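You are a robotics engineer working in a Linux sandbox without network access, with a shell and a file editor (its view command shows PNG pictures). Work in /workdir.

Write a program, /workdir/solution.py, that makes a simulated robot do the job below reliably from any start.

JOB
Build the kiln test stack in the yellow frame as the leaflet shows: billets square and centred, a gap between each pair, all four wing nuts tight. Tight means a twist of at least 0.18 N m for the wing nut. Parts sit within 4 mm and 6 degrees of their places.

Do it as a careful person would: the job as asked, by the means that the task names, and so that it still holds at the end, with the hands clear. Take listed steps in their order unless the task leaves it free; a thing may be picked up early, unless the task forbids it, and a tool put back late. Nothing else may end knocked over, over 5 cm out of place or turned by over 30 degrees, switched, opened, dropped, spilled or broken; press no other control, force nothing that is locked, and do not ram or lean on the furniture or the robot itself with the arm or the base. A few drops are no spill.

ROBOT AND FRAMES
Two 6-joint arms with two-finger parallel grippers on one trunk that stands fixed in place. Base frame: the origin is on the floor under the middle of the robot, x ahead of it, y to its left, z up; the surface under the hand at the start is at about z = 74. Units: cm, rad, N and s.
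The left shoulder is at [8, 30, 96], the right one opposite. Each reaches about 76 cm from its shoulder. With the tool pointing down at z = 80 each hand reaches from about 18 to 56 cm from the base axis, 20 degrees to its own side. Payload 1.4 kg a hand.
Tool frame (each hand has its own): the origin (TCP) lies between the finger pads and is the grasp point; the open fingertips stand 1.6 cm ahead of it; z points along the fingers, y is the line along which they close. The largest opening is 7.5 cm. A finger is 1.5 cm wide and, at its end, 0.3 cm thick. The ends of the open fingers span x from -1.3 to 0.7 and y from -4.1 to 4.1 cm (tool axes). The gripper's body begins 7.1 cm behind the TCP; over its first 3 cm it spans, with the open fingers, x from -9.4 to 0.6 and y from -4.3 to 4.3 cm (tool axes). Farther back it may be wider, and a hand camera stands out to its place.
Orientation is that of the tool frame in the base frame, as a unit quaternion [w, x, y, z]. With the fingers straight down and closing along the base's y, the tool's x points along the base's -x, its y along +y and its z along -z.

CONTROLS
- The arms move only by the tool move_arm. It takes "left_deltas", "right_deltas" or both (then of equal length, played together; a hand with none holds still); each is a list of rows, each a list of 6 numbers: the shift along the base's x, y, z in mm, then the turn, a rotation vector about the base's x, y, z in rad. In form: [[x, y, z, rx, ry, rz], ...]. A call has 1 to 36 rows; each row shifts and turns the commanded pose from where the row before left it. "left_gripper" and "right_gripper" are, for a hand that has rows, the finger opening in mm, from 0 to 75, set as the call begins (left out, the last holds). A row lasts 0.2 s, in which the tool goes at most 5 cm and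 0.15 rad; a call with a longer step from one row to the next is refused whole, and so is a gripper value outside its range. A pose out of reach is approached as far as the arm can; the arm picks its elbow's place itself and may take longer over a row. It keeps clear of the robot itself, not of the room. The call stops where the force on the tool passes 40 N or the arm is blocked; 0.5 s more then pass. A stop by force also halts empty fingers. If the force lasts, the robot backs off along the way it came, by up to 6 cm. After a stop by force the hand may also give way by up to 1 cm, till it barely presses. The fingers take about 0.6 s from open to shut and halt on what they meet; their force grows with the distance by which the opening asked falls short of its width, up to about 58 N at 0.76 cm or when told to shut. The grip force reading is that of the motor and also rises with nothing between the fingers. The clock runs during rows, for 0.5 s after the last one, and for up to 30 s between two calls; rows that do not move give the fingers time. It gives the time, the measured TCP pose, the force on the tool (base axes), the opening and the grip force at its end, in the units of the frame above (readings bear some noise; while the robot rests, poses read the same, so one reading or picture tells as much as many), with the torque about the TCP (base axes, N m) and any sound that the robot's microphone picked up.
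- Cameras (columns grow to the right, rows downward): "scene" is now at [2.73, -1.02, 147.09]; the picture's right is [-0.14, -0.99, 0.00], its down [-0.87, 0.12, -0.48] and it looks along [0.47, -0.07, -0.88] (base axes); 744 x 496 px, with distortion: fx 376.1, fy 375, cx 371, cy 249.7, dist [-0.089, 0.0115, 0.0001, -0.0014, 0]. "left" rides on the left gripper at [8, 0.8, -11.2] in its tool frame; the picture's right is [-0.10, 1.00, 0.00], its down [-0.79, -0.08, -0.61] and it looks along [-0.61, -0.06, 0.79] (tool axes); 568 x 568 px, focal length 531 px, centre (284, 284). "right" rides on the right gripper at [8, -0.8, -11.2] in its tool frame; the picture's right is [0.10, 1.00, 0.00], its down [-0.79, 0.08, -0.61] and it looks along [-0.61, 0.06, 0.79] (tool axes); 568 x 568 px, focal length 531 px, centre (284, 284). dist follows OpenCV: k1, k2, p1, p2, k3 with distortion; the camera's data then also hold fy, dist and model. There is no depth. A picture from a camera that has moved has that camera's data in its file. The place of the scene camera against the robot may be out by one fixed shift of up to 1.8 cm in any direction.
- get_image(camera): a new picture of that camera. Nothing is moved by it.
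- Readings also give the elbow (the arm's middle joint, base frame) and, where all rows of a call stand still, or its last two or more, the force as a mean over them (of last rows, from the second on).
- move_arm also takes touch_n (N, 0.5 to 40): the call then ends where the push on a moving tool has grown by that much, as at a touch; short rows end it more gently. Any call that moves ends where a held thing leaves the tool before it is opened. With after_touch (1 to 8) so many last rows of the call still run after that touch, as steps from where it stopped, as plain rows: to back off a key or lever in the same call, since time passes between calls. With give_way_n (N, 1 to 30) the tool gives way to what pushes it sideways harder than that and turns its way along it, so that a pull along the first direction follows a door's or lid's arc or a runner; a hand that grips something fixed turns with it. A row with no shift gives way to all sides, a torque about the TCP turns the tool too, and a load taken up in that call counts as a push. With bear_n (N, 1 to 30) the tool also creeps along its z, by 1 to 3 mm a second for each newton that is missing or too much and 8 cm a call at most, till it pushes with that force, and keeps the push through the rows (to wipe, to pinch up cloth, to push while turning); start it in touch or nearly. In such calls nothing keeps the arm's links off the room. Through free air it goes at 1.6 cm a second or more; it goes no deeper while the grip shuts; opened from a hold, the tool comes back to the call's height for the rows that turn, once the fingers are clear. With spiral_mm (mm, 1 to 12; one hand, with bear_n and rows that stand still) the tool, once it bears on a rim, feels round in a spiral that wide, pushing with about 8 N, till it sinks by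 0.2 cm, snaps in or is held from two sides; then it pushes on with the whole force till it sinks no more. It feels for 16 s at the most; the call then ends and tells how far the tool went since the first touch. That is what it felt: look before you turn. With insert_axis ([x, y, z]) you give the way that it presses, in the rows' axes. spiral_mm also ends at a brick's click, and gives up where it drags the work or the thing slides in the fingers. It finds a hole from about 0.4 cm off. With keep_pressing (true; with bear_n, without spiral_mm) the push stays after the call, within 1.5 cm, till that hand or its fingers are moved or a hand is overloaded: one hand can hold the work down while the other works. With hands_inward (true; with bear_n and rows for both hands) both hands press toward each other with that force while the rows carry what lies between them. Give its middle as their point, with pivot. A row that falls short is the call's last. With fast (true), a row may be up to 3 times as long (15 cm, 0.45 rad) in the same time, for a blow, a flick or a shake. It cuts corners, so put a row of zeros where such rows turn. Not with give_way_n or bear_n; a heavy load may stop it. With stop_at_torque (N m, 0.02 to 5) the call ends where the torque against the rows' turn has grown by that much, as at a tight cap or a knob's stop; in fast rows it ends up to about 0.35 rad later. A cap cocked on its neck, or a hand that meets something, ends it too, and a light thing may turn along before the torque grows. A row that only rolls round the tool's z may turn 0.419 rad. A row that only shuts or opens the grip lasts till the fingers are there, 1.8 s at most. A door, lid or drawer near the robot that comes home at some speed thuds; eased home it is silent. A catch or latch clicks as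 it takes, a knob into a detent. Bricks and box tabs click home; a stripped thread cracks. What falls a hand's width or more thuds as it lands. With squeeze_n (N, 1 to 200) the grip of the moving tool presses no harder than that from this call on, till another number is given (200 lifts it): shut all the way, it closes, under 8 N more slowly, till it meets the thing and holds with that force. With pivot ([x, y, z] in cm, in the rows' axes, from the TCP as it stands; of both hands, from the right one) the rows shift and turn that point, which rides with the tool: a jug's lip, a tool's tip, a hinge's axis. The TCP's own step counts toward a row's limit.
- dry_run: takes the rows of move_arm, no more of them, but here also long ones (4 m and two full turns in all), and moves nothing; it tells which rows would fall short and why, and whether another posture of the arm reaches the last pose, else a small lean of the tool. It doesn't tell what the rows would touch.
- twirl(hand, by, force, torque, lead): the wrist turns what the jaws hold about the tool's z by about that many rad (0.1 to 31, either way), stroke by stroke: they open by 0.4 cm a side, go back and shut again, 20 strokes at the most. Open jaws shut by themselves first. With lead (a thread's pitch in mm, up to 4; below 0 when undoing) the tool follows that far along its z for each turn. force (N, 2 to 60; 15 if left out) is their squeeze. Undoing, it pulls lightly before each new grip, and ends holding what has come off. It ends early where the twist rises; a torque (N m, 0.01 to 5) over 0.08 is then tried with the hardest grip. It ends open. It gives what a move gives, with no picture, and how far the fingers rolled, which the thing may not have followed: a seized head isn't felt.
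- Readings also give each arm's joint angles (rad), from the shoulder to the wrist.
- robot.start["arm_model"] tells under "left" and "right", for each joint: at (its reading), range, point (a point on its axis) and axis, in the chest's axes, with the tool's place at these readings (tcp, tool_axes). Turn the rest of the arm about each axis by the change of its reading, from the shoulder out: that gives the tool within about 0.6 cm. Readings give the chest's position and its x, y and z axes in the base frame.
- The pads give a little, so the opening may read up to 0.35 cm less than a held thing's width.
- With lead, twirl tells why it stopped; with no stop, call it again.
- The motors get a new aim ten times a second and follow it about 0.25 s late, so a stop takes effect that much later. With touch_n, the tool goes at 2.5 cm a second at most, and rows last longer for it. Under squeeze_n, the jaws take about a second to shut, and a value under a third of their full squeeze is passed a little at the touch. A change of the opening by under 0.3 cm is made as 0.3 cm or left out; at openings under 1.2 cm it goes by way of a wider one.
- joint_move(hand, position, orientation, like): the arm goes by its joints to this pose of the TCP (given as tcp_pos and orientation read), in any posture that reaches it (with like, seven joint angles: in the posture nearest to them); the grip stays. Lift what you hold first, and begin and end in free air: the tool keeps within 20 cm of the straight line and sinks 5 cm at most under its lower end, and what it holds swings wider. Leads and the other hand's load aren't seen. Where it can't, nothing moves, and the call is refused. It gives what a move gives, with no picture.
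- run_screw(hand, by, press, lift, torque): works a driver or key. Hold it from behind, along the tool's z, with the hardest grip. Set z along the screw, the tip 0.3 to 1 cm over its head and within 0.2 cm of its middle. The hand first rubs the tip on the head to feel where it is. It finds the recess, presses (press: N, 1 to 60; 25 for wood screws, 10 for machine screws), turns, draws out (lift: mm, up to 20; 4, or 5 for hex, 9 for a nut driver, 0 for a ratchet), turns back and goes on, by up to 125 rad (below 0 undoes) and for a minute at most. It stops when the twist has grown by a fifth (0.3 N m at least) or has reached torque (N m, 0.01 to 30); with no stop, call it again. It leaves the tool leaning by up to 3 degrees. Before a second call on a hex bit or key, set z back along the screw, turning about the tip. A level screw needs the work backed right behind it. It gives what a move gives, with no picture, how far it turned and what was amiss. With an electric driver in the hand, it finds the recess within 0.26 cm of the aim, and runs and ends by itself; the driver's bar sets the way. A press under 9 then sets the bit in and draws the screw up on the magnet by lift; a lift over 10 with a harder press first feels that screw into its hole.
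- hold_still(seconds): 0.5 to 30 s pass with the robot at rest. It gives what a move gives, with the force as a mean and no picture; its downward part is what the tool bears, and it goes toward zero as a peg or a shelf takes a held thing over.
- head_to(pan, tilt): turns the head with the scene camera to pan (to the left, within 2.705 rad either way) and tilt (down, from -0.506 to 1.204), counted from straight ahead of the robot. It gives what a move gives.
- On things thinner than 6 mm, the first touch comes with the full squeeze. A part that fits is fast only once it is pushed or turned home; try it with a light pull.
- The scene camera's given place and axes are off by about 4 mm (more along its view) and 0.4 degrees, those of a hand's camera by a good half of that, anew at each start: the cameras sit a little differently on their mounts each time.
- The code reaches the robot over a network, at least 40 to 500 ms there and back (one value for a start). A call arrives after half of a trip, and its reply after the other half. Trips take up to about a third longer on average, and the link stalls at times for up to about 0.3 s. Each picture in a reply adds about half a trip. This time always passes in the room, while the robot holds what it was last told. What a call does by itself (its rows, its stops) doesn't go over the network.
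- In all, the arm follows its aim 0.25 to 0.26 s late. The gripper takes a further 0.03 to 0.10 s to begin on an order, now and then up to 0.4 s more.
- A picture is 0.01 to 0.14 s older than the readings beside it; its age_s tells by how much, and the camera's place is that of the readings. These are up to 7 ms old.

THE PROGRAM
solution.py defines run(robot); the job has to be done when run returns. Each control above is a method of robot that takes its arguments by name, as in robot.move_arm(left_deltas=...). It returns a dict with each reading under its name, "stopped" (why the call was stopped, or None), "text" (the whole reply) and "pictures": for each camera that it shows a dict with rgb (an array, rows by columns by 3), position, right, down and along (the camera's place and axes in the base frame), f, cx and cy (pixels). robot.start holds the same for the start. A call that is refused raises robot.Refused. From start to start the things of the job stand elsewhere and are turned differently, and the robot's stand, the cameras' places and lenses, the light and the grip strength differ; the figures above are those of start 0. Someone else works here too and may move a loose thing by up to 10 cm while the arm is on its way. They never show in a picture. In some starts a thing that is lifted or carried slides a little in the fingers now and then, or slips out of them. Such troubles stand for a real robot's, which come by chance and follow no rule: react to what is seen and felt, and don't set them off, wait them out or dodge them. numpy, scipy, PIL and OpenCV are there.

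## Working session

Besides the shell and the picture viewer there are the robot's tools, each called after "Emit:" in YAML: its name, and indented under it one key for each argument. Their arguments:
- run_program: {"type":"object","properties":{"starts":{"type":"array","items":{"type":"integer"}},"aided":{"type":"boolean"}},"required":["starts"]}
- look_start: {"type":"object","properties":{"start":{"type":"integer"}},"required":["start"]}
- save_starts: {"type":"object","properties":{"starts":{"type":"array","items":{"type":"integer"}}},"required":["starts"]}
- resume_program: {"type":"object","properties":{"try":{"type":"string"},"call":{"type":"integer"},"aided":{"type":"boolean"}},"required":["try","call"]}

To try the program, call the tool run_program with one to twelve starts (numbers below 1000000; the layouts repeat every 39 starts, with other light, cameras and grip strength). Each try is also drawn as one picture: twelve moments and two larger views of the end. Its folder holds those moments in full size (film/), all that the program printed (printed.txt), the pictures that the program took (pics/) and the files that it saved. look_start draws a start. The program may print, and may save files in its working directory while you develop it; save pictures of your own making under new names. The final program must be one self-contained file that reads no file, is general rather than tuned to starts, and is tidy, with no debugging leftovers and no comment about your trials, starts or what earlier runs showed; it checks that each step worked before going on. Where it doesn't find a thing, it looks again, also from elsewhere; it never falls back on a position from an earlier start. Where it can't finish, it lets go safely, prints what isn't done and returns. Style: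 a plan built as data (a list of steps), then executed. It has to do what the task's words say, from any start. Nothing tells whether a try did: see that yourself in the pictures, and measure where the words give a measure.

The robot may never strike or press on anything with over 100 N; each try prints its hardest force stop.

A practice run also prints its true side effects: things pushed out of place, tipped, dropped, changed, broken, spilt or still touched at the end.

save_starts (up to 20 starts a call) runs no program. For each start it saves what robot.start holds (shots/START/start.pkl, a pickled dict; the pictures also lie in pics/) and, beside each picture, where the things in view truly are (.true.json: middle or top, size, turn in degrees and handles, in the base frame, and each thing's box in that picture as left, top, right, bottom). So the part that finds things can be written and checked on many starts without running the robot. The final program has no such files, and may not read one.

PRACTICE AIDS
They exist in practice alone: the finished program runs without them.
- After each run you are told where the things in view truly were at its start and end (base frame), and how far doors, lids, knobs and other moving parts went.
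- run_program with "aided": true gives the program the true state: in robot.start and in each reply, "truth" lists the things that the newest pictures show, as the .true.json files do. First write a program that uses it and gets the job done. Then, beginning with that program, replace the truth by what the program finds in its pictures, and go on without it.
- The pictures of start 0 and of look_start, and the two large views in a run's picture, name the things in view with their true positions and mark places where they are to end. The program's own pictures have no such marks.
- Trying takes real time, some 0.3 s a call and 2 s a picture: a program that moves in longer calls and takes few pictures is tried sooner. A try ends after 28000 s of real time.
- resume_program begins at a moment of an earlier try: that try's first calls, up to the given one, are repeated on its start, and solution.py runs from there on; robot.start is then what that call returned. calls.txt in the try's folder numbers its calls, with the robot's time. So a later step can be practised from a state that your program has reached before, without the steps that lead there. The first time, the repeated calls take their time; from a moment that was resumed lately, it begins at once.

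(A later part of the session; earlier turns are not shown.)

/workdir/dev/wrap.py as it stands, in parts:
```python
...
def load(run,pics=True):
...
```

```bash
cd /workdir/runs/015_start39; grep -v " fit \| settle" notes.txt | cut -c1-330 | grep -v " held " ; tail -5 notes.txt;  cd ../../dev; python3 - <<'E'
from wrap import *
S,L=load('015')
for n,nm,k,r,t in L[-3:]:
    print(n,nm,[l for l in r['text'].split('\n') if 'reach' in l or 'tcp' in l or 'angles' in l])
E
```

```text
0 drag right 13.45 [61.79 -41.54 75.60] 0.60 [-9.10 0.62 -16.17 2.07]
3 found sticker True [62.18 -33.41 74.80] 88.03 <1>
6 poked [0.32 0.11 -0.11 | -0.3 -0.9 0.2] [-2.30 -0.20 2.60]
7 dragged [0.78 -0.00 -0.25 | -0.3 -1.8 0.4] [1.80 -0.20 0.90] [-9.10 0.62 -16.17 2.07]
8 expected 12.50 ([53.13 -36.00] 25.54)
8 expected 18 ([51.99 -34.24] 40.27)
8 expected 1000 ([46.15 -31.35] 87.10)
10 scene (0.92 264)
10 survey ((blue [38.30 -46.70] 2) (blue [36.10 15.60] 0) (sticker [52.60 -33.70] 45) (bar [61.60 -5.00] 86) (bar [54.60 -12.40] 93) (nut [54.10 35.50] 0) (nut [28.30 34.90] 0) (nut [39.30 -52.90] 0) (nut [24.80 -55.10] 0))
10 move sticker right 1.13 [52.59 -33.66] [-0.49 0.00 1.05] 0.66 3.90
12 found sticker True [52.62 -33.63 74.80] 45.06 <2>
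15 closed 2.10 [-0.40 -0.30 0.30]
28 dipped [-0.08 -0.00 -0.71 | -0.4 1.2 0.0] [-0.20 -0.30 0.90]
29 heights [-0.54 -0.89] [-0.07 0.00 -0.71 | -0.3 1.2 0.1]
30 down [-0.01 -0.03 0.20 | -0.0 0.0 0.0] [0.50 0.20 1.00]
33 found sticker True [38.84 -17.58 84.40] 0.03 <7>
33 placed sticker 0.05 0.40
33 CHECKPOINT 7 call 33 t 384.50
33 move blue right 0.64 [38.34 -46.75] [-2.61 0.00 1.18] 0.54 6.90
35 found blue True [38.49 -46.87 74.90] 2.70 <8>
38 closed 5.14 [-1.30 0.00 1.80]
47 down [0.02 0.04 0.09 | -0.0 0.2 -0.0] [1.30 -1.00 0.40]
50 found blue True [42.66 -10.57 86.10] 89.70 <12>
50 placed blue 0.04 0.07
50 CHECKPOINT 8 call 50 t 410.70
50 move blue left 1.14 [36.13 15.57] [-2.61 0.00 1.18] 0.54 6.90
54 found blue True [36.20 15.56 74.90] 0.07 <13>
57 closed 5.14 [-0.10 -0.20 3.70]
69 down [-0.05 -0.05 0.04 | -0.1 0.0 -0.0] [1.60 -0.30 -1.00]
72 found blue True [35.14 -10.64 86.10] -90.31 <17>
72 placed blue 0.12 0.06
72 CHECKPOINT 9 call 72 t 451.40
72 move bar right 1.13 [54.57 -12.40] [-0.49 0.00 0.95] 0.66 3.90
77 found bar True [54.49 -11.39 74.90] 92.75 <18>
80 closed 2.16 [-1.40 -0.40 1.00]
90 dipped [0.06 -0.14 -0.75 | -1.2 0.2 -0.2] [0.10 -0.20 -1.00]
91 heights [-0.72 -0.79] [0.07 -0.14 -0.76 | -1.2 0.2 -0.2]
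92 down [0.06 -0.00 0.13 | 0.3 -0.4 -0.5] [-0.60 -0.50 0.30]
95 found bar True [39.12 -3.45 87.90] -0.25 <23>
95 placed bar 0.19 0.11
95 CHECKPOINT 10 call 95 t 495.70
95 relay right 8.36 [61.60 -4.95] [-9.09 0.00 0.95] 0.66 [55.61 4.25] -7.97
97 found bar True [61.74 -4.88 74.90] 86.96 <24>
95 relay right 8.36 [61.60 -4.95] [-9.09 0.00 0.95] 0.66 [55.61 4.25] -7.97
97 fit right (frame) 0.73 82 4.94 [-0.08 -0.02 0.02 | 0.0 0.0 0.1]
97 fit right (bar) 0.95 246 0.52 [0.00 0.00 -0.01 | -0.1 0.0 -0.0]
97 found bar True [61.74 -4.88 74.90] 86.96 <24>
98 settle 0 0.44
96 move_arm ['left_tcp_pos: [7.68, 54.38, 98.14]', 'left_joint angles: [-1.499, 0.07, 0.0, 1.749, 1.332, 1.576, 0.002]', 'right_tcp_pos: [59.88, -12.7, 80.78]', 'right_joint angles: [0.201, 1.286, 0.0, 0.503, 1.134, 0.956, -1.25]']
97 get_image []
98 move_arm ['left_tcp_pos: [7.68, 54.38, 98.14]', 'left_joint angles: [-1.499, 0.07, 0.0, 1.749, 1.332, 1.576, 0.002]', 'right_tcp_pos: [60.67, -12.79, 79.16]', 'right_joint angles: [0.199, 1.354, 0.0, 0.433, 1.127, 0.96, -1.265]']
```

```bash
cd /workdir; ls; wc -l src/*.py; cat dev/mk.sh; cat solution.py
```

```text
dev
pics
runs
shots
solution.py
src
start0
   92 src/a_geometry.py
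  162 src/b_shapes.py
  220 src/c_vision.py
  169 src/d_finding.py
  337 src/e_arm.py
  101 src/f_room.py
  167 src/g_scene.py
  221 src/h_parts.py
  149 src/i_nearer.py
   17 src/z_plan.py
 1635 total
#!/bin/bash
cat /workdir/src/*.py > /workdir/dev/kiln.py
import sys; sys.path.insert(0,'/workdir/dev')
import kiln as K, runner as R, traceback
def run(robot):
    robot=R.setup(robot)
    room=R.resume(robot,'014','6'); room.tried=[]
    try:
        for i,(f,kind,T) in enumerate(K.make_plan()):
            if i<=6: continue
            f(room,kind,room.frame.T@T)
            R.checkpoint(room,i)
    except Exception:
        print(traceback.format_exc()[-600:])
```

```bash
cd /workdir; cat src/a_geometry.py src/b_shapes.py src/c_vision.py
```

```text
"""Builds the kiln test stack: billets, stickers, clamp bars and wing nuts.

Lengths are in cm and angles in rad. A pose is a 4 x 4 matrix in the base frame.
"""
import functools
import itertools

import cv2
import numpy as np
from scipy.spatial.transform import Rotation


def note(*values, **more):  # DEV
    pass  # DEV


# ---------------------------------------------------------------- poses

X, Y, Z = np.eye(3)
DOWN = np.diag([-1.0, 1.0, -1.0])


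def turn(vector):
    return cv2.Rodrigues(np.asarray(vector, float))[0]


def turn_vector(R):
    return Rotation.from_matrix(R).as_rotvec()


def pose(p=(0, 0, 0), R=None):
    T = np.eye(4)
    T[:3, 3] = p
    if R is not None:
        T[:3, :3] = R
    return T


def flat(x, y, z, yaw=0.0):
    return pose((x, y, z), turn(Z * yaw))


def inverse(T):
    return pose(-T[:3, :3].T @ T[:3, 3], T[:3, :3].T)


def carry(T, points):
    return np.asarray(points, float) @ T[:3, :3].T + T[:3, 3]


def nudged(T, twist):
    """T shifted by twist[:3] and turned about its own origin by twist[3:]."""
    return pose(T[:3, 3] + twist[:3], turn(twist[3:]) @ T[:3, :3])


def shifted(T, shift):
    return pose(T[:3, 3] + shift, T[:3, :3])


def raised(T, height):
    return shifted(T, Z * height)


def twist_between(start, end):
    return np.r_[end[:3, 3] - start[:3, 3], turn_vector(end[:3, :3] @ start[:3, :3].T)]


def yaw_of(T):
    return np.arctan2(T[1, 0], T[0, 0])


def wrapped(angle, period=2 * np.pi):
    return (angle + period / 2) % period - period / 2


def norm(vector):
    return float(np.linalg.norm(vector))


def unit(vectors):
    return vectors / np.maximum(np.linalg.norm(vectors, axis=-1, keepdims=True), 1e-9)


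def cross_matrix(v):
    return np.array([[0, -v[2], v[1]], [v[2], 0, -v[0]], [-v[1], v[0], 0]])


def spread(shift, angle):
    """Covariance of a twist from its standard deviations."""
    return np.diag(np.r_[np.broadcast_to(shift, 3), np.broadcast_to(angle, 3)] ** 2.0)


# ---------------------------------------------------------------- the things of the job

TABLE = 74.0
PLATE = (10.5, 11.5, 0.6)           # half length, half width, thickness
RAIL = (9.8, 1.1, 2.6)              # half length, half width, top
LABEL = (-10.0, -8.4, 4.5)          # from x, to x, half width
ROD_X, ROD_Y, ROD_RADIUS, ROD_TOP = 8.2, 7.0, 0.4, 16.3
THREAD = 1.8
HOLE_RADIUS = 0.5
BILLET = (20.0, 5.2)
PAINT = 0.8
STRIP = (19.6, 2.2)
HEIGHT = {"red": 3.0, "green": 2.4, "blue": 1.8, "sticker": 1.6, "bar": 1.8}
HUB = (0.85, 0.69, 1.1)             # radius below, radius above, height
BORE = 0.4
WING = [(0.82, 0.2), (1.65, 0.65), (2.0, 1.35), (1.95, 1.95), (1.7, 2.2), (1.3, 2.1), (0.69, 1.1)]
WING_HALF = 0.16


class Shape:
    """Boxes (two corners), upright posts (x, y, two heights, two radii), rings (x, y, z,
    radius, side seen from), painted lines on a top face and wings (outlines in x and z)."""

    def __init__(self, boxes=(), posts=(), rings=(), lines=(), wings=(), cores=()):
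        self.boxes = np.array(boxes, float).reshape(-1, 2, 3)
        self.posts, self.rings, self.lines, self.wings = posts, rings, lines, wings
        around_posts = [[(x - 0.7 * r, y - 0.7 * r, z0), (x + 0.7 * r, y + 0.7 * r, z1)] for x, y, z0, z1, r, _ in posts]
        self.solids = np.concatenate([self.boxes, np.reshape([*around_posts, *cores], (-1, 2, 3))])

    def segments(self, eye):
        for box in self.boxes:
            facing = np.array([eye < box[0], eye > box[1]])
            for axis, i, j in itertools.product(range(3), (0, 1), (0, 1)):
                u, v = (axis + 1) % 3, (axis + 2) % 3
                if facing[i, u] or facing[j, v]:
                    ends = box.copy()
                    ends[:, u], ends[:, v] = box[i, u], box[j, v]
                    yield ends
        for x, y, z0, z1, r0, r1 in self.posts:
            side = unit(np.cross(Z, eye - (x, y, 0)))
            for sign in (-1, 1):
                yield np.array([(x, y, z0) + sign * r0 * side, (x, y, z1) + sign * r1 * side])
        for line in self.lines:
            if eye[2] > line[0][2]:
                yield np.array(line, float)
        for wing in self.wings:
            middle = np.mean(wing, 0)
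            for a, b in zip(wing, wing[1:]):
                outward = np.cross(b - a, Y)
                rim_shows = (outward @ (eye - a)) * (outward @ (a - middle)) > 0
                for y in (-WING_HALF, WING_HALF):
                    if rim_shows or (eye[1] - y) * y > 0:
                        yield np.array([a + y * Y, b + y * Y])

    def outline(self, eye, step):
        """Points on the edges that face the eye, with their directions."""
        points, tangents = [], []
        for a, b in self.segments(eye):
            count = max(2, int(norm(b - a) / step))
            points.append(a + (b - a) * ((np.arange(count) + 0.5) / count)[:, None])
            tangents.append(np.tile(unit(b - a), (count, 1)))
        for x, y, z, radius, side in self.rings:
            if (eye[2] - z) * side >= 0:
                angle = np.linspace(0, 2 * np.pi, max(8, int(12 * radius / step)), endpoint=False)
                outward = np.c_[np.cos(angle), np.sin(angle), 0 * angle]
                points.append((x, y, z) + radius * outward)
                tangents.append(np.cross(Z, outward))
        return np.vstack(points), np.vstack(tangents)


def block(length, width, low, high, x=0.0, y=0.0):
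    return (x - length / 2, y - width / 2, low), (x + length / 2, y + width / 2, high)


def frame_shape():
    x0, x1, half = LABEL
    label = [(x0, -half, PLATE[2]), (x0, half, PLATE[2]), (x1, half, PLATE[2]), (x1, -half, PLATE[2])]
    rods = [(sx * ROD_X, sy * ROD_Y) for sx in (-1, 1) for sy in (-1, 1)]
    return Shape(
        boxes=[block(2 * PLATE[0], 2 * PLATE[1], 0, PLATE[2])]
        + [block(2 * RAIL[0], 2 * RAIL[1], PLATE[2], RAIL[2], y=side * ROD_Y) for side in (-1, 1)],
        posts=[(x, y, low, high, ROD_RADIUS, ROD_RADIUS) for x, y in rods
               for low, high in ((RAIL[2], ROD_TOP - THREAD), (ROD_TOP - THREAD, ROD_TOP - 0.1))],
        rings=[(x, y, ROD_TOP, ROD_RADIUS - 0.1, 1) for x, y in rods],
        lines=list(zip(label, label[1:] + label[:1])))


def billet_shape(height):
    x, y = BILLET[0] / 2 - PAINT, BILLET[1] / 2
    return Shape(boxes=[block(*BILLET, -height / 2, height / 2)],
                 lines=[[(end * x, -y, height / 2), (end * x, y, height / 2)] for end in (-1, 1)])


def strip_shape(height):
    return Shape(boxes=[block(*STRIP, -height / 2, height / 2)],
                 rings=[(end * ROD_X, 0, height / 2, HOLE_RADIUS, 1) for end in (-1, 1)])


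def nut_shape():
    low, high, height = HUB
    return Shape(posts=[(0, 0, 0, height, low, high)],
                 rings=[(0, 0, 0, low, 0), (0, 0, height, high, 0), (0, 0, 0, BORE, -1), (0, 0, height, BORE, 1)],
                 wings=[np.array([(side * r, 0, z) for r, z in WING]) for side in (-1, 1)],
                 cores=[block(0.9, 1.8 * WING_HALF, 0.8, 2.0, x=side * 1.4) for side in (-1, 1)])


class Fingertips:
    """The outline of both fingers' ends in the tool frame, as a hand camera sees it."""

    solids = np.zeros((0, 2, 3))
    CORNERS = np.array([(0.57, 0.01, 1.48), (0.65, 0.26, 1.49), (-0.47, 0.01, 1.47),
                        (-1.73, 0.0, 0.05), (0.64, 0.71, -0.95), (-3.94, 0.15, -2.42)])

    def __init__(self, opening):
        self.opening = opening

    def outline(self, eye, step):
        points, tangents = [], []
        for side, (i, j, count) in itertools.product((-1, 1), ((0, 1, 4), (0, 2, 7), (2, 3, 10), (1, 4, 16), (3, 5, 8))):
            a, b = (self.CORNERS[[i, j]] + Y * self.opening / 2) * (1, side, 1)
            points.append(a + (b - a) * ((np.arange(count) + 0.5) / count)[:, None])
            tangents.append(np.tile(unit(b - a), (count, 1)))
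        return np.vstack(points), np.vstack(tangents)


SHAPES = {"frame": frame_shape(), "nut": nut_shape(),
          **{kind: billet_shape(HEIGHT[kind]) for kind in ("red", "green", "blue")},
          **{kind: strip_shape(HEIGHT[kind]) for kind in ("sticker", "bar")}}
NUT_ANY_WAY = Shape(boxes=[block(3.6, 3.6, 0, 2.2)])


class Thing:
    """A part, or something in the way. A long part's x runs along it, from its middle.
    A nut's origin is the middle of its underside, and its x runs along the wings."""

    def __init__(self, kind, T, shape=None):
        self.kind, self.T, self.shape = kind, T, shape or SHAPES[kind]
        self.placed = False

    def distance(self, points):
        """Distance of the points from this thing, below 0 inside it."""
        local = carry(inverse(self.T), points)
        nearest = np.inf
        for low, high in self.shape.solids:
            outside = np.abs(local - (low + high) / 2) - (high - low) / 2
            inside = np.minimum(outside.max(-1), 0)
            nearest = np.minimum(nearest, np.sqrt((np.maximum(outside, 0) ** 2).sum(-1)) + inside)
        return nearest

    def covers(self, eye, points, margin=0.0):
        """Which of the points this thing hides from the eye."""
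        into = inverse(self.T)
        start = carry(into, points)
        way = carry(into, eye) - start
        way[np.abs(way) < 1e-9] = 1e-9
        grow = np.array([margin, margin, 0.0]) - 0.01
        low = (self.shape.solids[:, 0, None] - grow - start) / way
        high = (self.shape.solids[:, 1, None] + grow - start) / way
        enter, leave = np.minimum(low, high).max(2), np.maximum(low, high).min(2)
        return ((enter < leave) & (leave > 0) & (enter < 1)).any(0)


# ---------------------------------------------------------------- pictures

class View:
    """A picture with the pose of its camera and a mask of what the robot hides in it."""

    def __init__(self, picture):
        self.rgb = np.asarray(picture["rgb"], np.float32)
        axes = np.array([picture["right"], picture["down"], picture["along"]]).T
        self.T = pose(picture["position"], Rotation.from_matrix(axes).as_matrix())
        self.focal = np.array([picture["f"], picture.get("fy", picture["f"])])
        self.centre = np.array([picture["cx"], picture["cy"]]) - 0.5
        self.dist = np.array(picture.get("dist", np.zeros(5)), float)
        self.hidden = np.zeros(self.rgb.shape[:2], np.uint8)
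        self.smooth = cv2.GaussianBlur(self.rgb, (0, 0), 0.7)
        self.floor = 0.15 * float(np.percentile(self.rgb, 90))
        self.edge_maps = {}

    def project(self, points):
        local = carry(inverse(self.T), points)
        xy = local[..., :2] / np.maximum(local[..., 2:], 0.5)
        if self.dist.any():
            k1, k2, p1, p2, k3 = self.dist
            x, y = xy[..., 0], xy[..., 1]
            r2 = np.minimum(x * x + y * y, 2.5)
            radial = 1 + r2 * (k1 + r2 * (k2 + r2 * k3))
            xy = np.stack([x * radial + 2 * p1 * x * y + p2 * (r2 + 2 * x * x),
                           y * radial + p1 * (r2 + 2 * y * y) + 2 * p2 * x * y], -1)
        return xy * self.focal + self.centre

    def rays(self, pixels):
        xy = (np.asarray(pixels, float).reshape(-1, 1, 2) - self.centre) / self.focal
        xy = cv2.undistortPoints(xy, np.eye(3), self.dist).reshape(-1, 2)
        return np.c_[xy, np.ones(len(xy))] @ self.T[:3, :3].T

    def on_level(self, pixels, z):
        rays, eye = self.rays(pixels), self.T[:3, 3]
        return eye + rays * ((z - eye[2]) / np.minimum(rays[:, 2:], -1e-3))

    def shows(self, points, margin=3):
        pixels = self.project(points)
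        limit = np.array(self.hidden.shape[::-1]) - 1 - margin
        inside = ((pixels >= margin) & (pixels <= limit)).all(-1)
        inside &= (points - self.T[:3, 3]) @ self.T[:3, 2] > 2
        return inside & (look_up(self.hidden, pixels) == 0)

    def paint(self, mask, corners):
        """Marks in a mask what the convex body with these corners covers."""
        if ((corners - self.T[:3, 3]) @ self.T[:3, 2]).max() > 1:
            cv2.fillConvexPoly(mask, cv2.convexHull(np.rint(self.project(corners)).astype(np.int32)), 1)

    def pixel_motion(self, points):
        """How the pixels of these points move as the points move (N x 2 x 3)."""
        here = self.project(points)
        return np.stack([(self.project(points + 0.01 * axis) - here) / 0.01 for axis in (X, Y, Z)], -1)

    def edge_map(self, blur):
        """Edge direction as a doubled angle, scaled from 0 (no edge) to 1 (clear edge)."""
        if blur not in self.edge_maps:
            if blur == 0:
                tone = np.log(self.smooth + self.floor)
                gx, gy = (cv2.Sobel(tone, cv2.CV_32F, *order, scale=0.125) for order in ((1, 0), (0, 1)))
                xx, yy, xy = (gx * gx).sum(2), (gy * gy).sum(2), (gx * gy).sum(2)
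                found = np.dstack([xx - yy, 2 * xy]) / (xx + yy + 0.07 ** 2)[..., None]
                found[self.hidden > 0] = 0
            else:
                found = cv2.GaussianBlur(self.edge_map(0), (0, 0), blur)
            self.edge_maps[blur] = found
        return self.edge_maps[blur]


def look_up(image, pixels):
    columns = np.clip(np.rint(pixels[..., 0]).astype(int), 0, image.shape[1] - 1)
    rows = np.clip(np.rint(pixels[..., 1]).astype(int), 0, image.shape[0] - 1)
    return image[rows, columns]


def interpolate(image, pixels):
    pixels = pixels.astype(np.float32)
    return cv2.remap(image, pixels[..., 0], pixels[..., 1], cv2.INTER_LINEAR, borderMode=cv2.BORDER_REPLICATE)


# ---------------------------------------------------------------- fitting shapes to edges

def sliding(thing, along, across, angle):
    """Covariance of a thing that may slide and turn on a level support."""
    axes = np.kron(np.eye(2), turn(Z * yaw_of(thing.T)))
    return axes @ spread((along, across, 0), (0, 0, angle)) @ axes.T


class Edges:
    """The edge points of one thing that a view should show."""

    def __init__(self, view, thing, others, spacing=5.0):
        eye = view.T[:3, 3]
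        local_eye = carry(inverse(thing.T), eye)
        step = spacing * max(norm(local_eye), 8.0) / view.focal[0]
        points, tangents = thing.shape.outline(local_eye, step)
        points, tangents = carry(thing.T, points), tangents @ thing.T[:3, :3].T
        keep = view.shows(points)
        for other in {thing, *others}:
            keep[keep] = ~other.covers(eye, points[keep], 0.0 if other is thing else 0.08)
        self.view, self.thing, self.points = view, thing, points[keep]
        self.pixels = view.project(self.points)
        self.motion = view.pixel_motion(self.points)
        self.along = unit(np.einsum("nij,nj->ni", self.motion, tangents[keep]))
        self.across = self.along[:, ::-1] * [1, -1]

    def jacobian(self, nodes):
        """Pixel motion per twist of each free camera or thing (N x 2 x 6 per node)."""
        result = np.zeros((len(self.points), 2, 6 * len(nodes)))
        for i, node in enumerate(nodes):
            sign = 1 if node is self.thing else -1 if node is self.view else 0
            if sign:
                arm = self.points - node.T[:3, 3]
                result[:, :, 6 * i:6 * i + 3] = sign * self.motion
                result[:, :, 6 * i + 3:6 * i + 6] = sign * np.cross(arm[:, None, :], self.motion)
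        return result

    def agreement(self, blur, moves=0.0):
        """How well the picture's edges run along these, for each set of pixel moves."""
        nx, ny = self.across.T
        found = look_up(self.view.edge_map(blur), self.pixels + moves)
        return found[..., 0] * (nx * nx - ny * ny) + found[..., 1] * 2 * nx * ny

    def measure(self, reach):
        """Offset across each edge point to the picture's nearby edge, and its trust."""
        if not len(self.points):
            return np.zeros(0), np.zeros(0)
        offsets = np.arange(-reach - 1.5, reach + 1.6, 0.5)
        line = self.pixels[:, None] + offsets[None, :, None] * self.across[:, None]
        colours = sum(interpolate(self.view.smooth, line + side * self.along[:, None]) for side in (-1, 0, 1)) / 3
        slope = np.linalg.norm(colours[:, 2:] - colours[:, :-2], axis=2)
        contrast = slope / (colours[:, 1:-1].mean(2) + self.view.floor)
        before, middle, after = slope[:, :-2], slope[:, 1:-1], slope[:, 2:]
        trust = contrast[:, 1:-1] ** 2 / (contrast[:, 1:-1] ** 2 + 0.08 ** 2)
        trust *= (middle >= before) & (middle > after)
        appeal = trust * np.sqrt(middle) * np.exp(-0.5 * (offsets[2:-2] / (0.7 * reach)) ** 2)
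        pick = np.arange(len(line)), appeal.argmax(1)
        bend = np.minimum(before[pick] - 2 * middle[pick] + after[pick], -1e-6)
        fraction = np.clip(0.25 * (before[pick] - after[pick]) / bend, -0.25, 0.25)
        return offsets[2:-2][pick[1]] + fraction, trust[pick]


class Fit:
    """Moves free cameras and things till the modelled edges lie on those in the pictures.

    free maps each camera or thing that may move to the covariance of its present pose.
    """

    def __init__(self, views, things, free, screens=(), spacing=5.0):
        self.views, self.things, self.spacing = views, things, spacing
        self.screens = [*things, *screens]
        self.nodes = list(free)
        self.start = [node.T.copy() for node in self.nodes]
        size = 6 * len(free)
        self.prior = np.zeros((size, size))
        for i, covariance in enumerate(free.values()):
            self.prior[6 * i:6 * i + 6, 6 * i:6 * i + 6] = covariance + 1e-10 * np.eye(6)
        self.information = np.zeros((size, size))
        self.matched = {}

    def edges(self, spacing):
        return [Edges(view, thing, self.screens, spacing) for view in self.views for thing in self.things]

    def moved(self):
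        return np.concatenate([twist_between(T, node.T) for T, node in zip(self.start, self.nodes)])

    def move(self, twists):
        for node, twist in zip(self.nodes, twists.reshape(-1, 6)):
            node.T = nudged(node.T, twist)

    def search(self, sigmas=2.5):
        """Grid search along the three ways of moving that shift the edges most."""
        root = np.linalg.cholesky(self.prior)
        limit = None
        while limit is None or limit > 2:
            sets = [edges for edges in self.edges(2 * self.spacing) if len(edges.points)]
            if not sets:
                break
            jacobians = [edges.jacobian(self.nodes) @ root for edges in sets]
            normal = np.vstack([np.einsum("ni,nij->nj", e.across, j) for e, j in zip(sets, jacobians)])
            power, ways = np.linalg.eigh(normal.T @ normal / len(normal))
            pixels, ways = np.sqrt(np.maximum(power[-3:], 1e-9)), ways[:, -3:]
            reach = np.minimum(sigmas * pixels, limit or np.inf)
            pitch = max(1.0, (np.prod(np.maximum(reach, reach.max() / 8)) / 700) ** (1 / 3))
            axes = [np.arange(-int(r / pitch), int(r / pitch) + 1) * pitch / p for r, p in zip(reach, pixels)]
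            grid = np.stack(np.meshgrid(*axes), -1).reshape(-1, 3) @ ways.T
            blur = round(0.7 * pitch, 0)
            score = sum(e.agreement(blur, np.einsum("nij,gj->gni", j, grid, optimize=True)).sum(1)
                        for e, j in zip(sets, jacobians))
            total = grid + np.linalg.solve(root, self.moved())
            self.move(root @ grid[np.argmax(score * np.exp(-0.01 * (total ** 2).sum(1)))])
            limit = min(2.5 * pitch, 0.6 * reach.max()) if pitch > 1 else 0
        return self

    def refine(self, reaches=(6, 4, 3, 2, 1.5)):
        stiffness = np.linalg.inv(self.prior)
        for reach in reaches:
            sets = self.edges(self.spacing)
            measured = [edges.measure(reach) for edges in sets]
            offset, trust = (np.concatenate(part) for part in zip(*measured))
            rows = np.vstack([np.einsum("ni,nij->nj", e.across, e.jacobian(self.nodes)) for e in sets])
            step, moved = np.zeros(len(stiffness)), self.moved()
            for scale in (reach, reach / 2, reach / 3):
                weight = trust / (1 + ((offset - rows @ step) / scale) ** 2) ** 2 / 1.5 ** 2
                self.information = rows.T @ (rows * weight[:, None])
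                step = np.linalg.solve(self.information + stiffness, rows.T @ (weight * offset) - stiffness @ moved)
            self.move(step)
        self.matched = {thing: np.zeros(2) for thing in self.things}
        for edges, (offset, trust) in zip(sets, measured):
            self.matched[edges.thing] += ((trust > 0.3) & (np.abs(offset) < 1.2)).sum(), len(offset)
        self.covariance = np.linalg.inv(self.information + stiffness)
        return self

    def support(self, *things):
        """The share of the expected edge points that were found, and how many that is."""
        found, expected = sum(self.matched[thing] for thing in things or self.things)
        return found / max(expected, 1), int(found)
```

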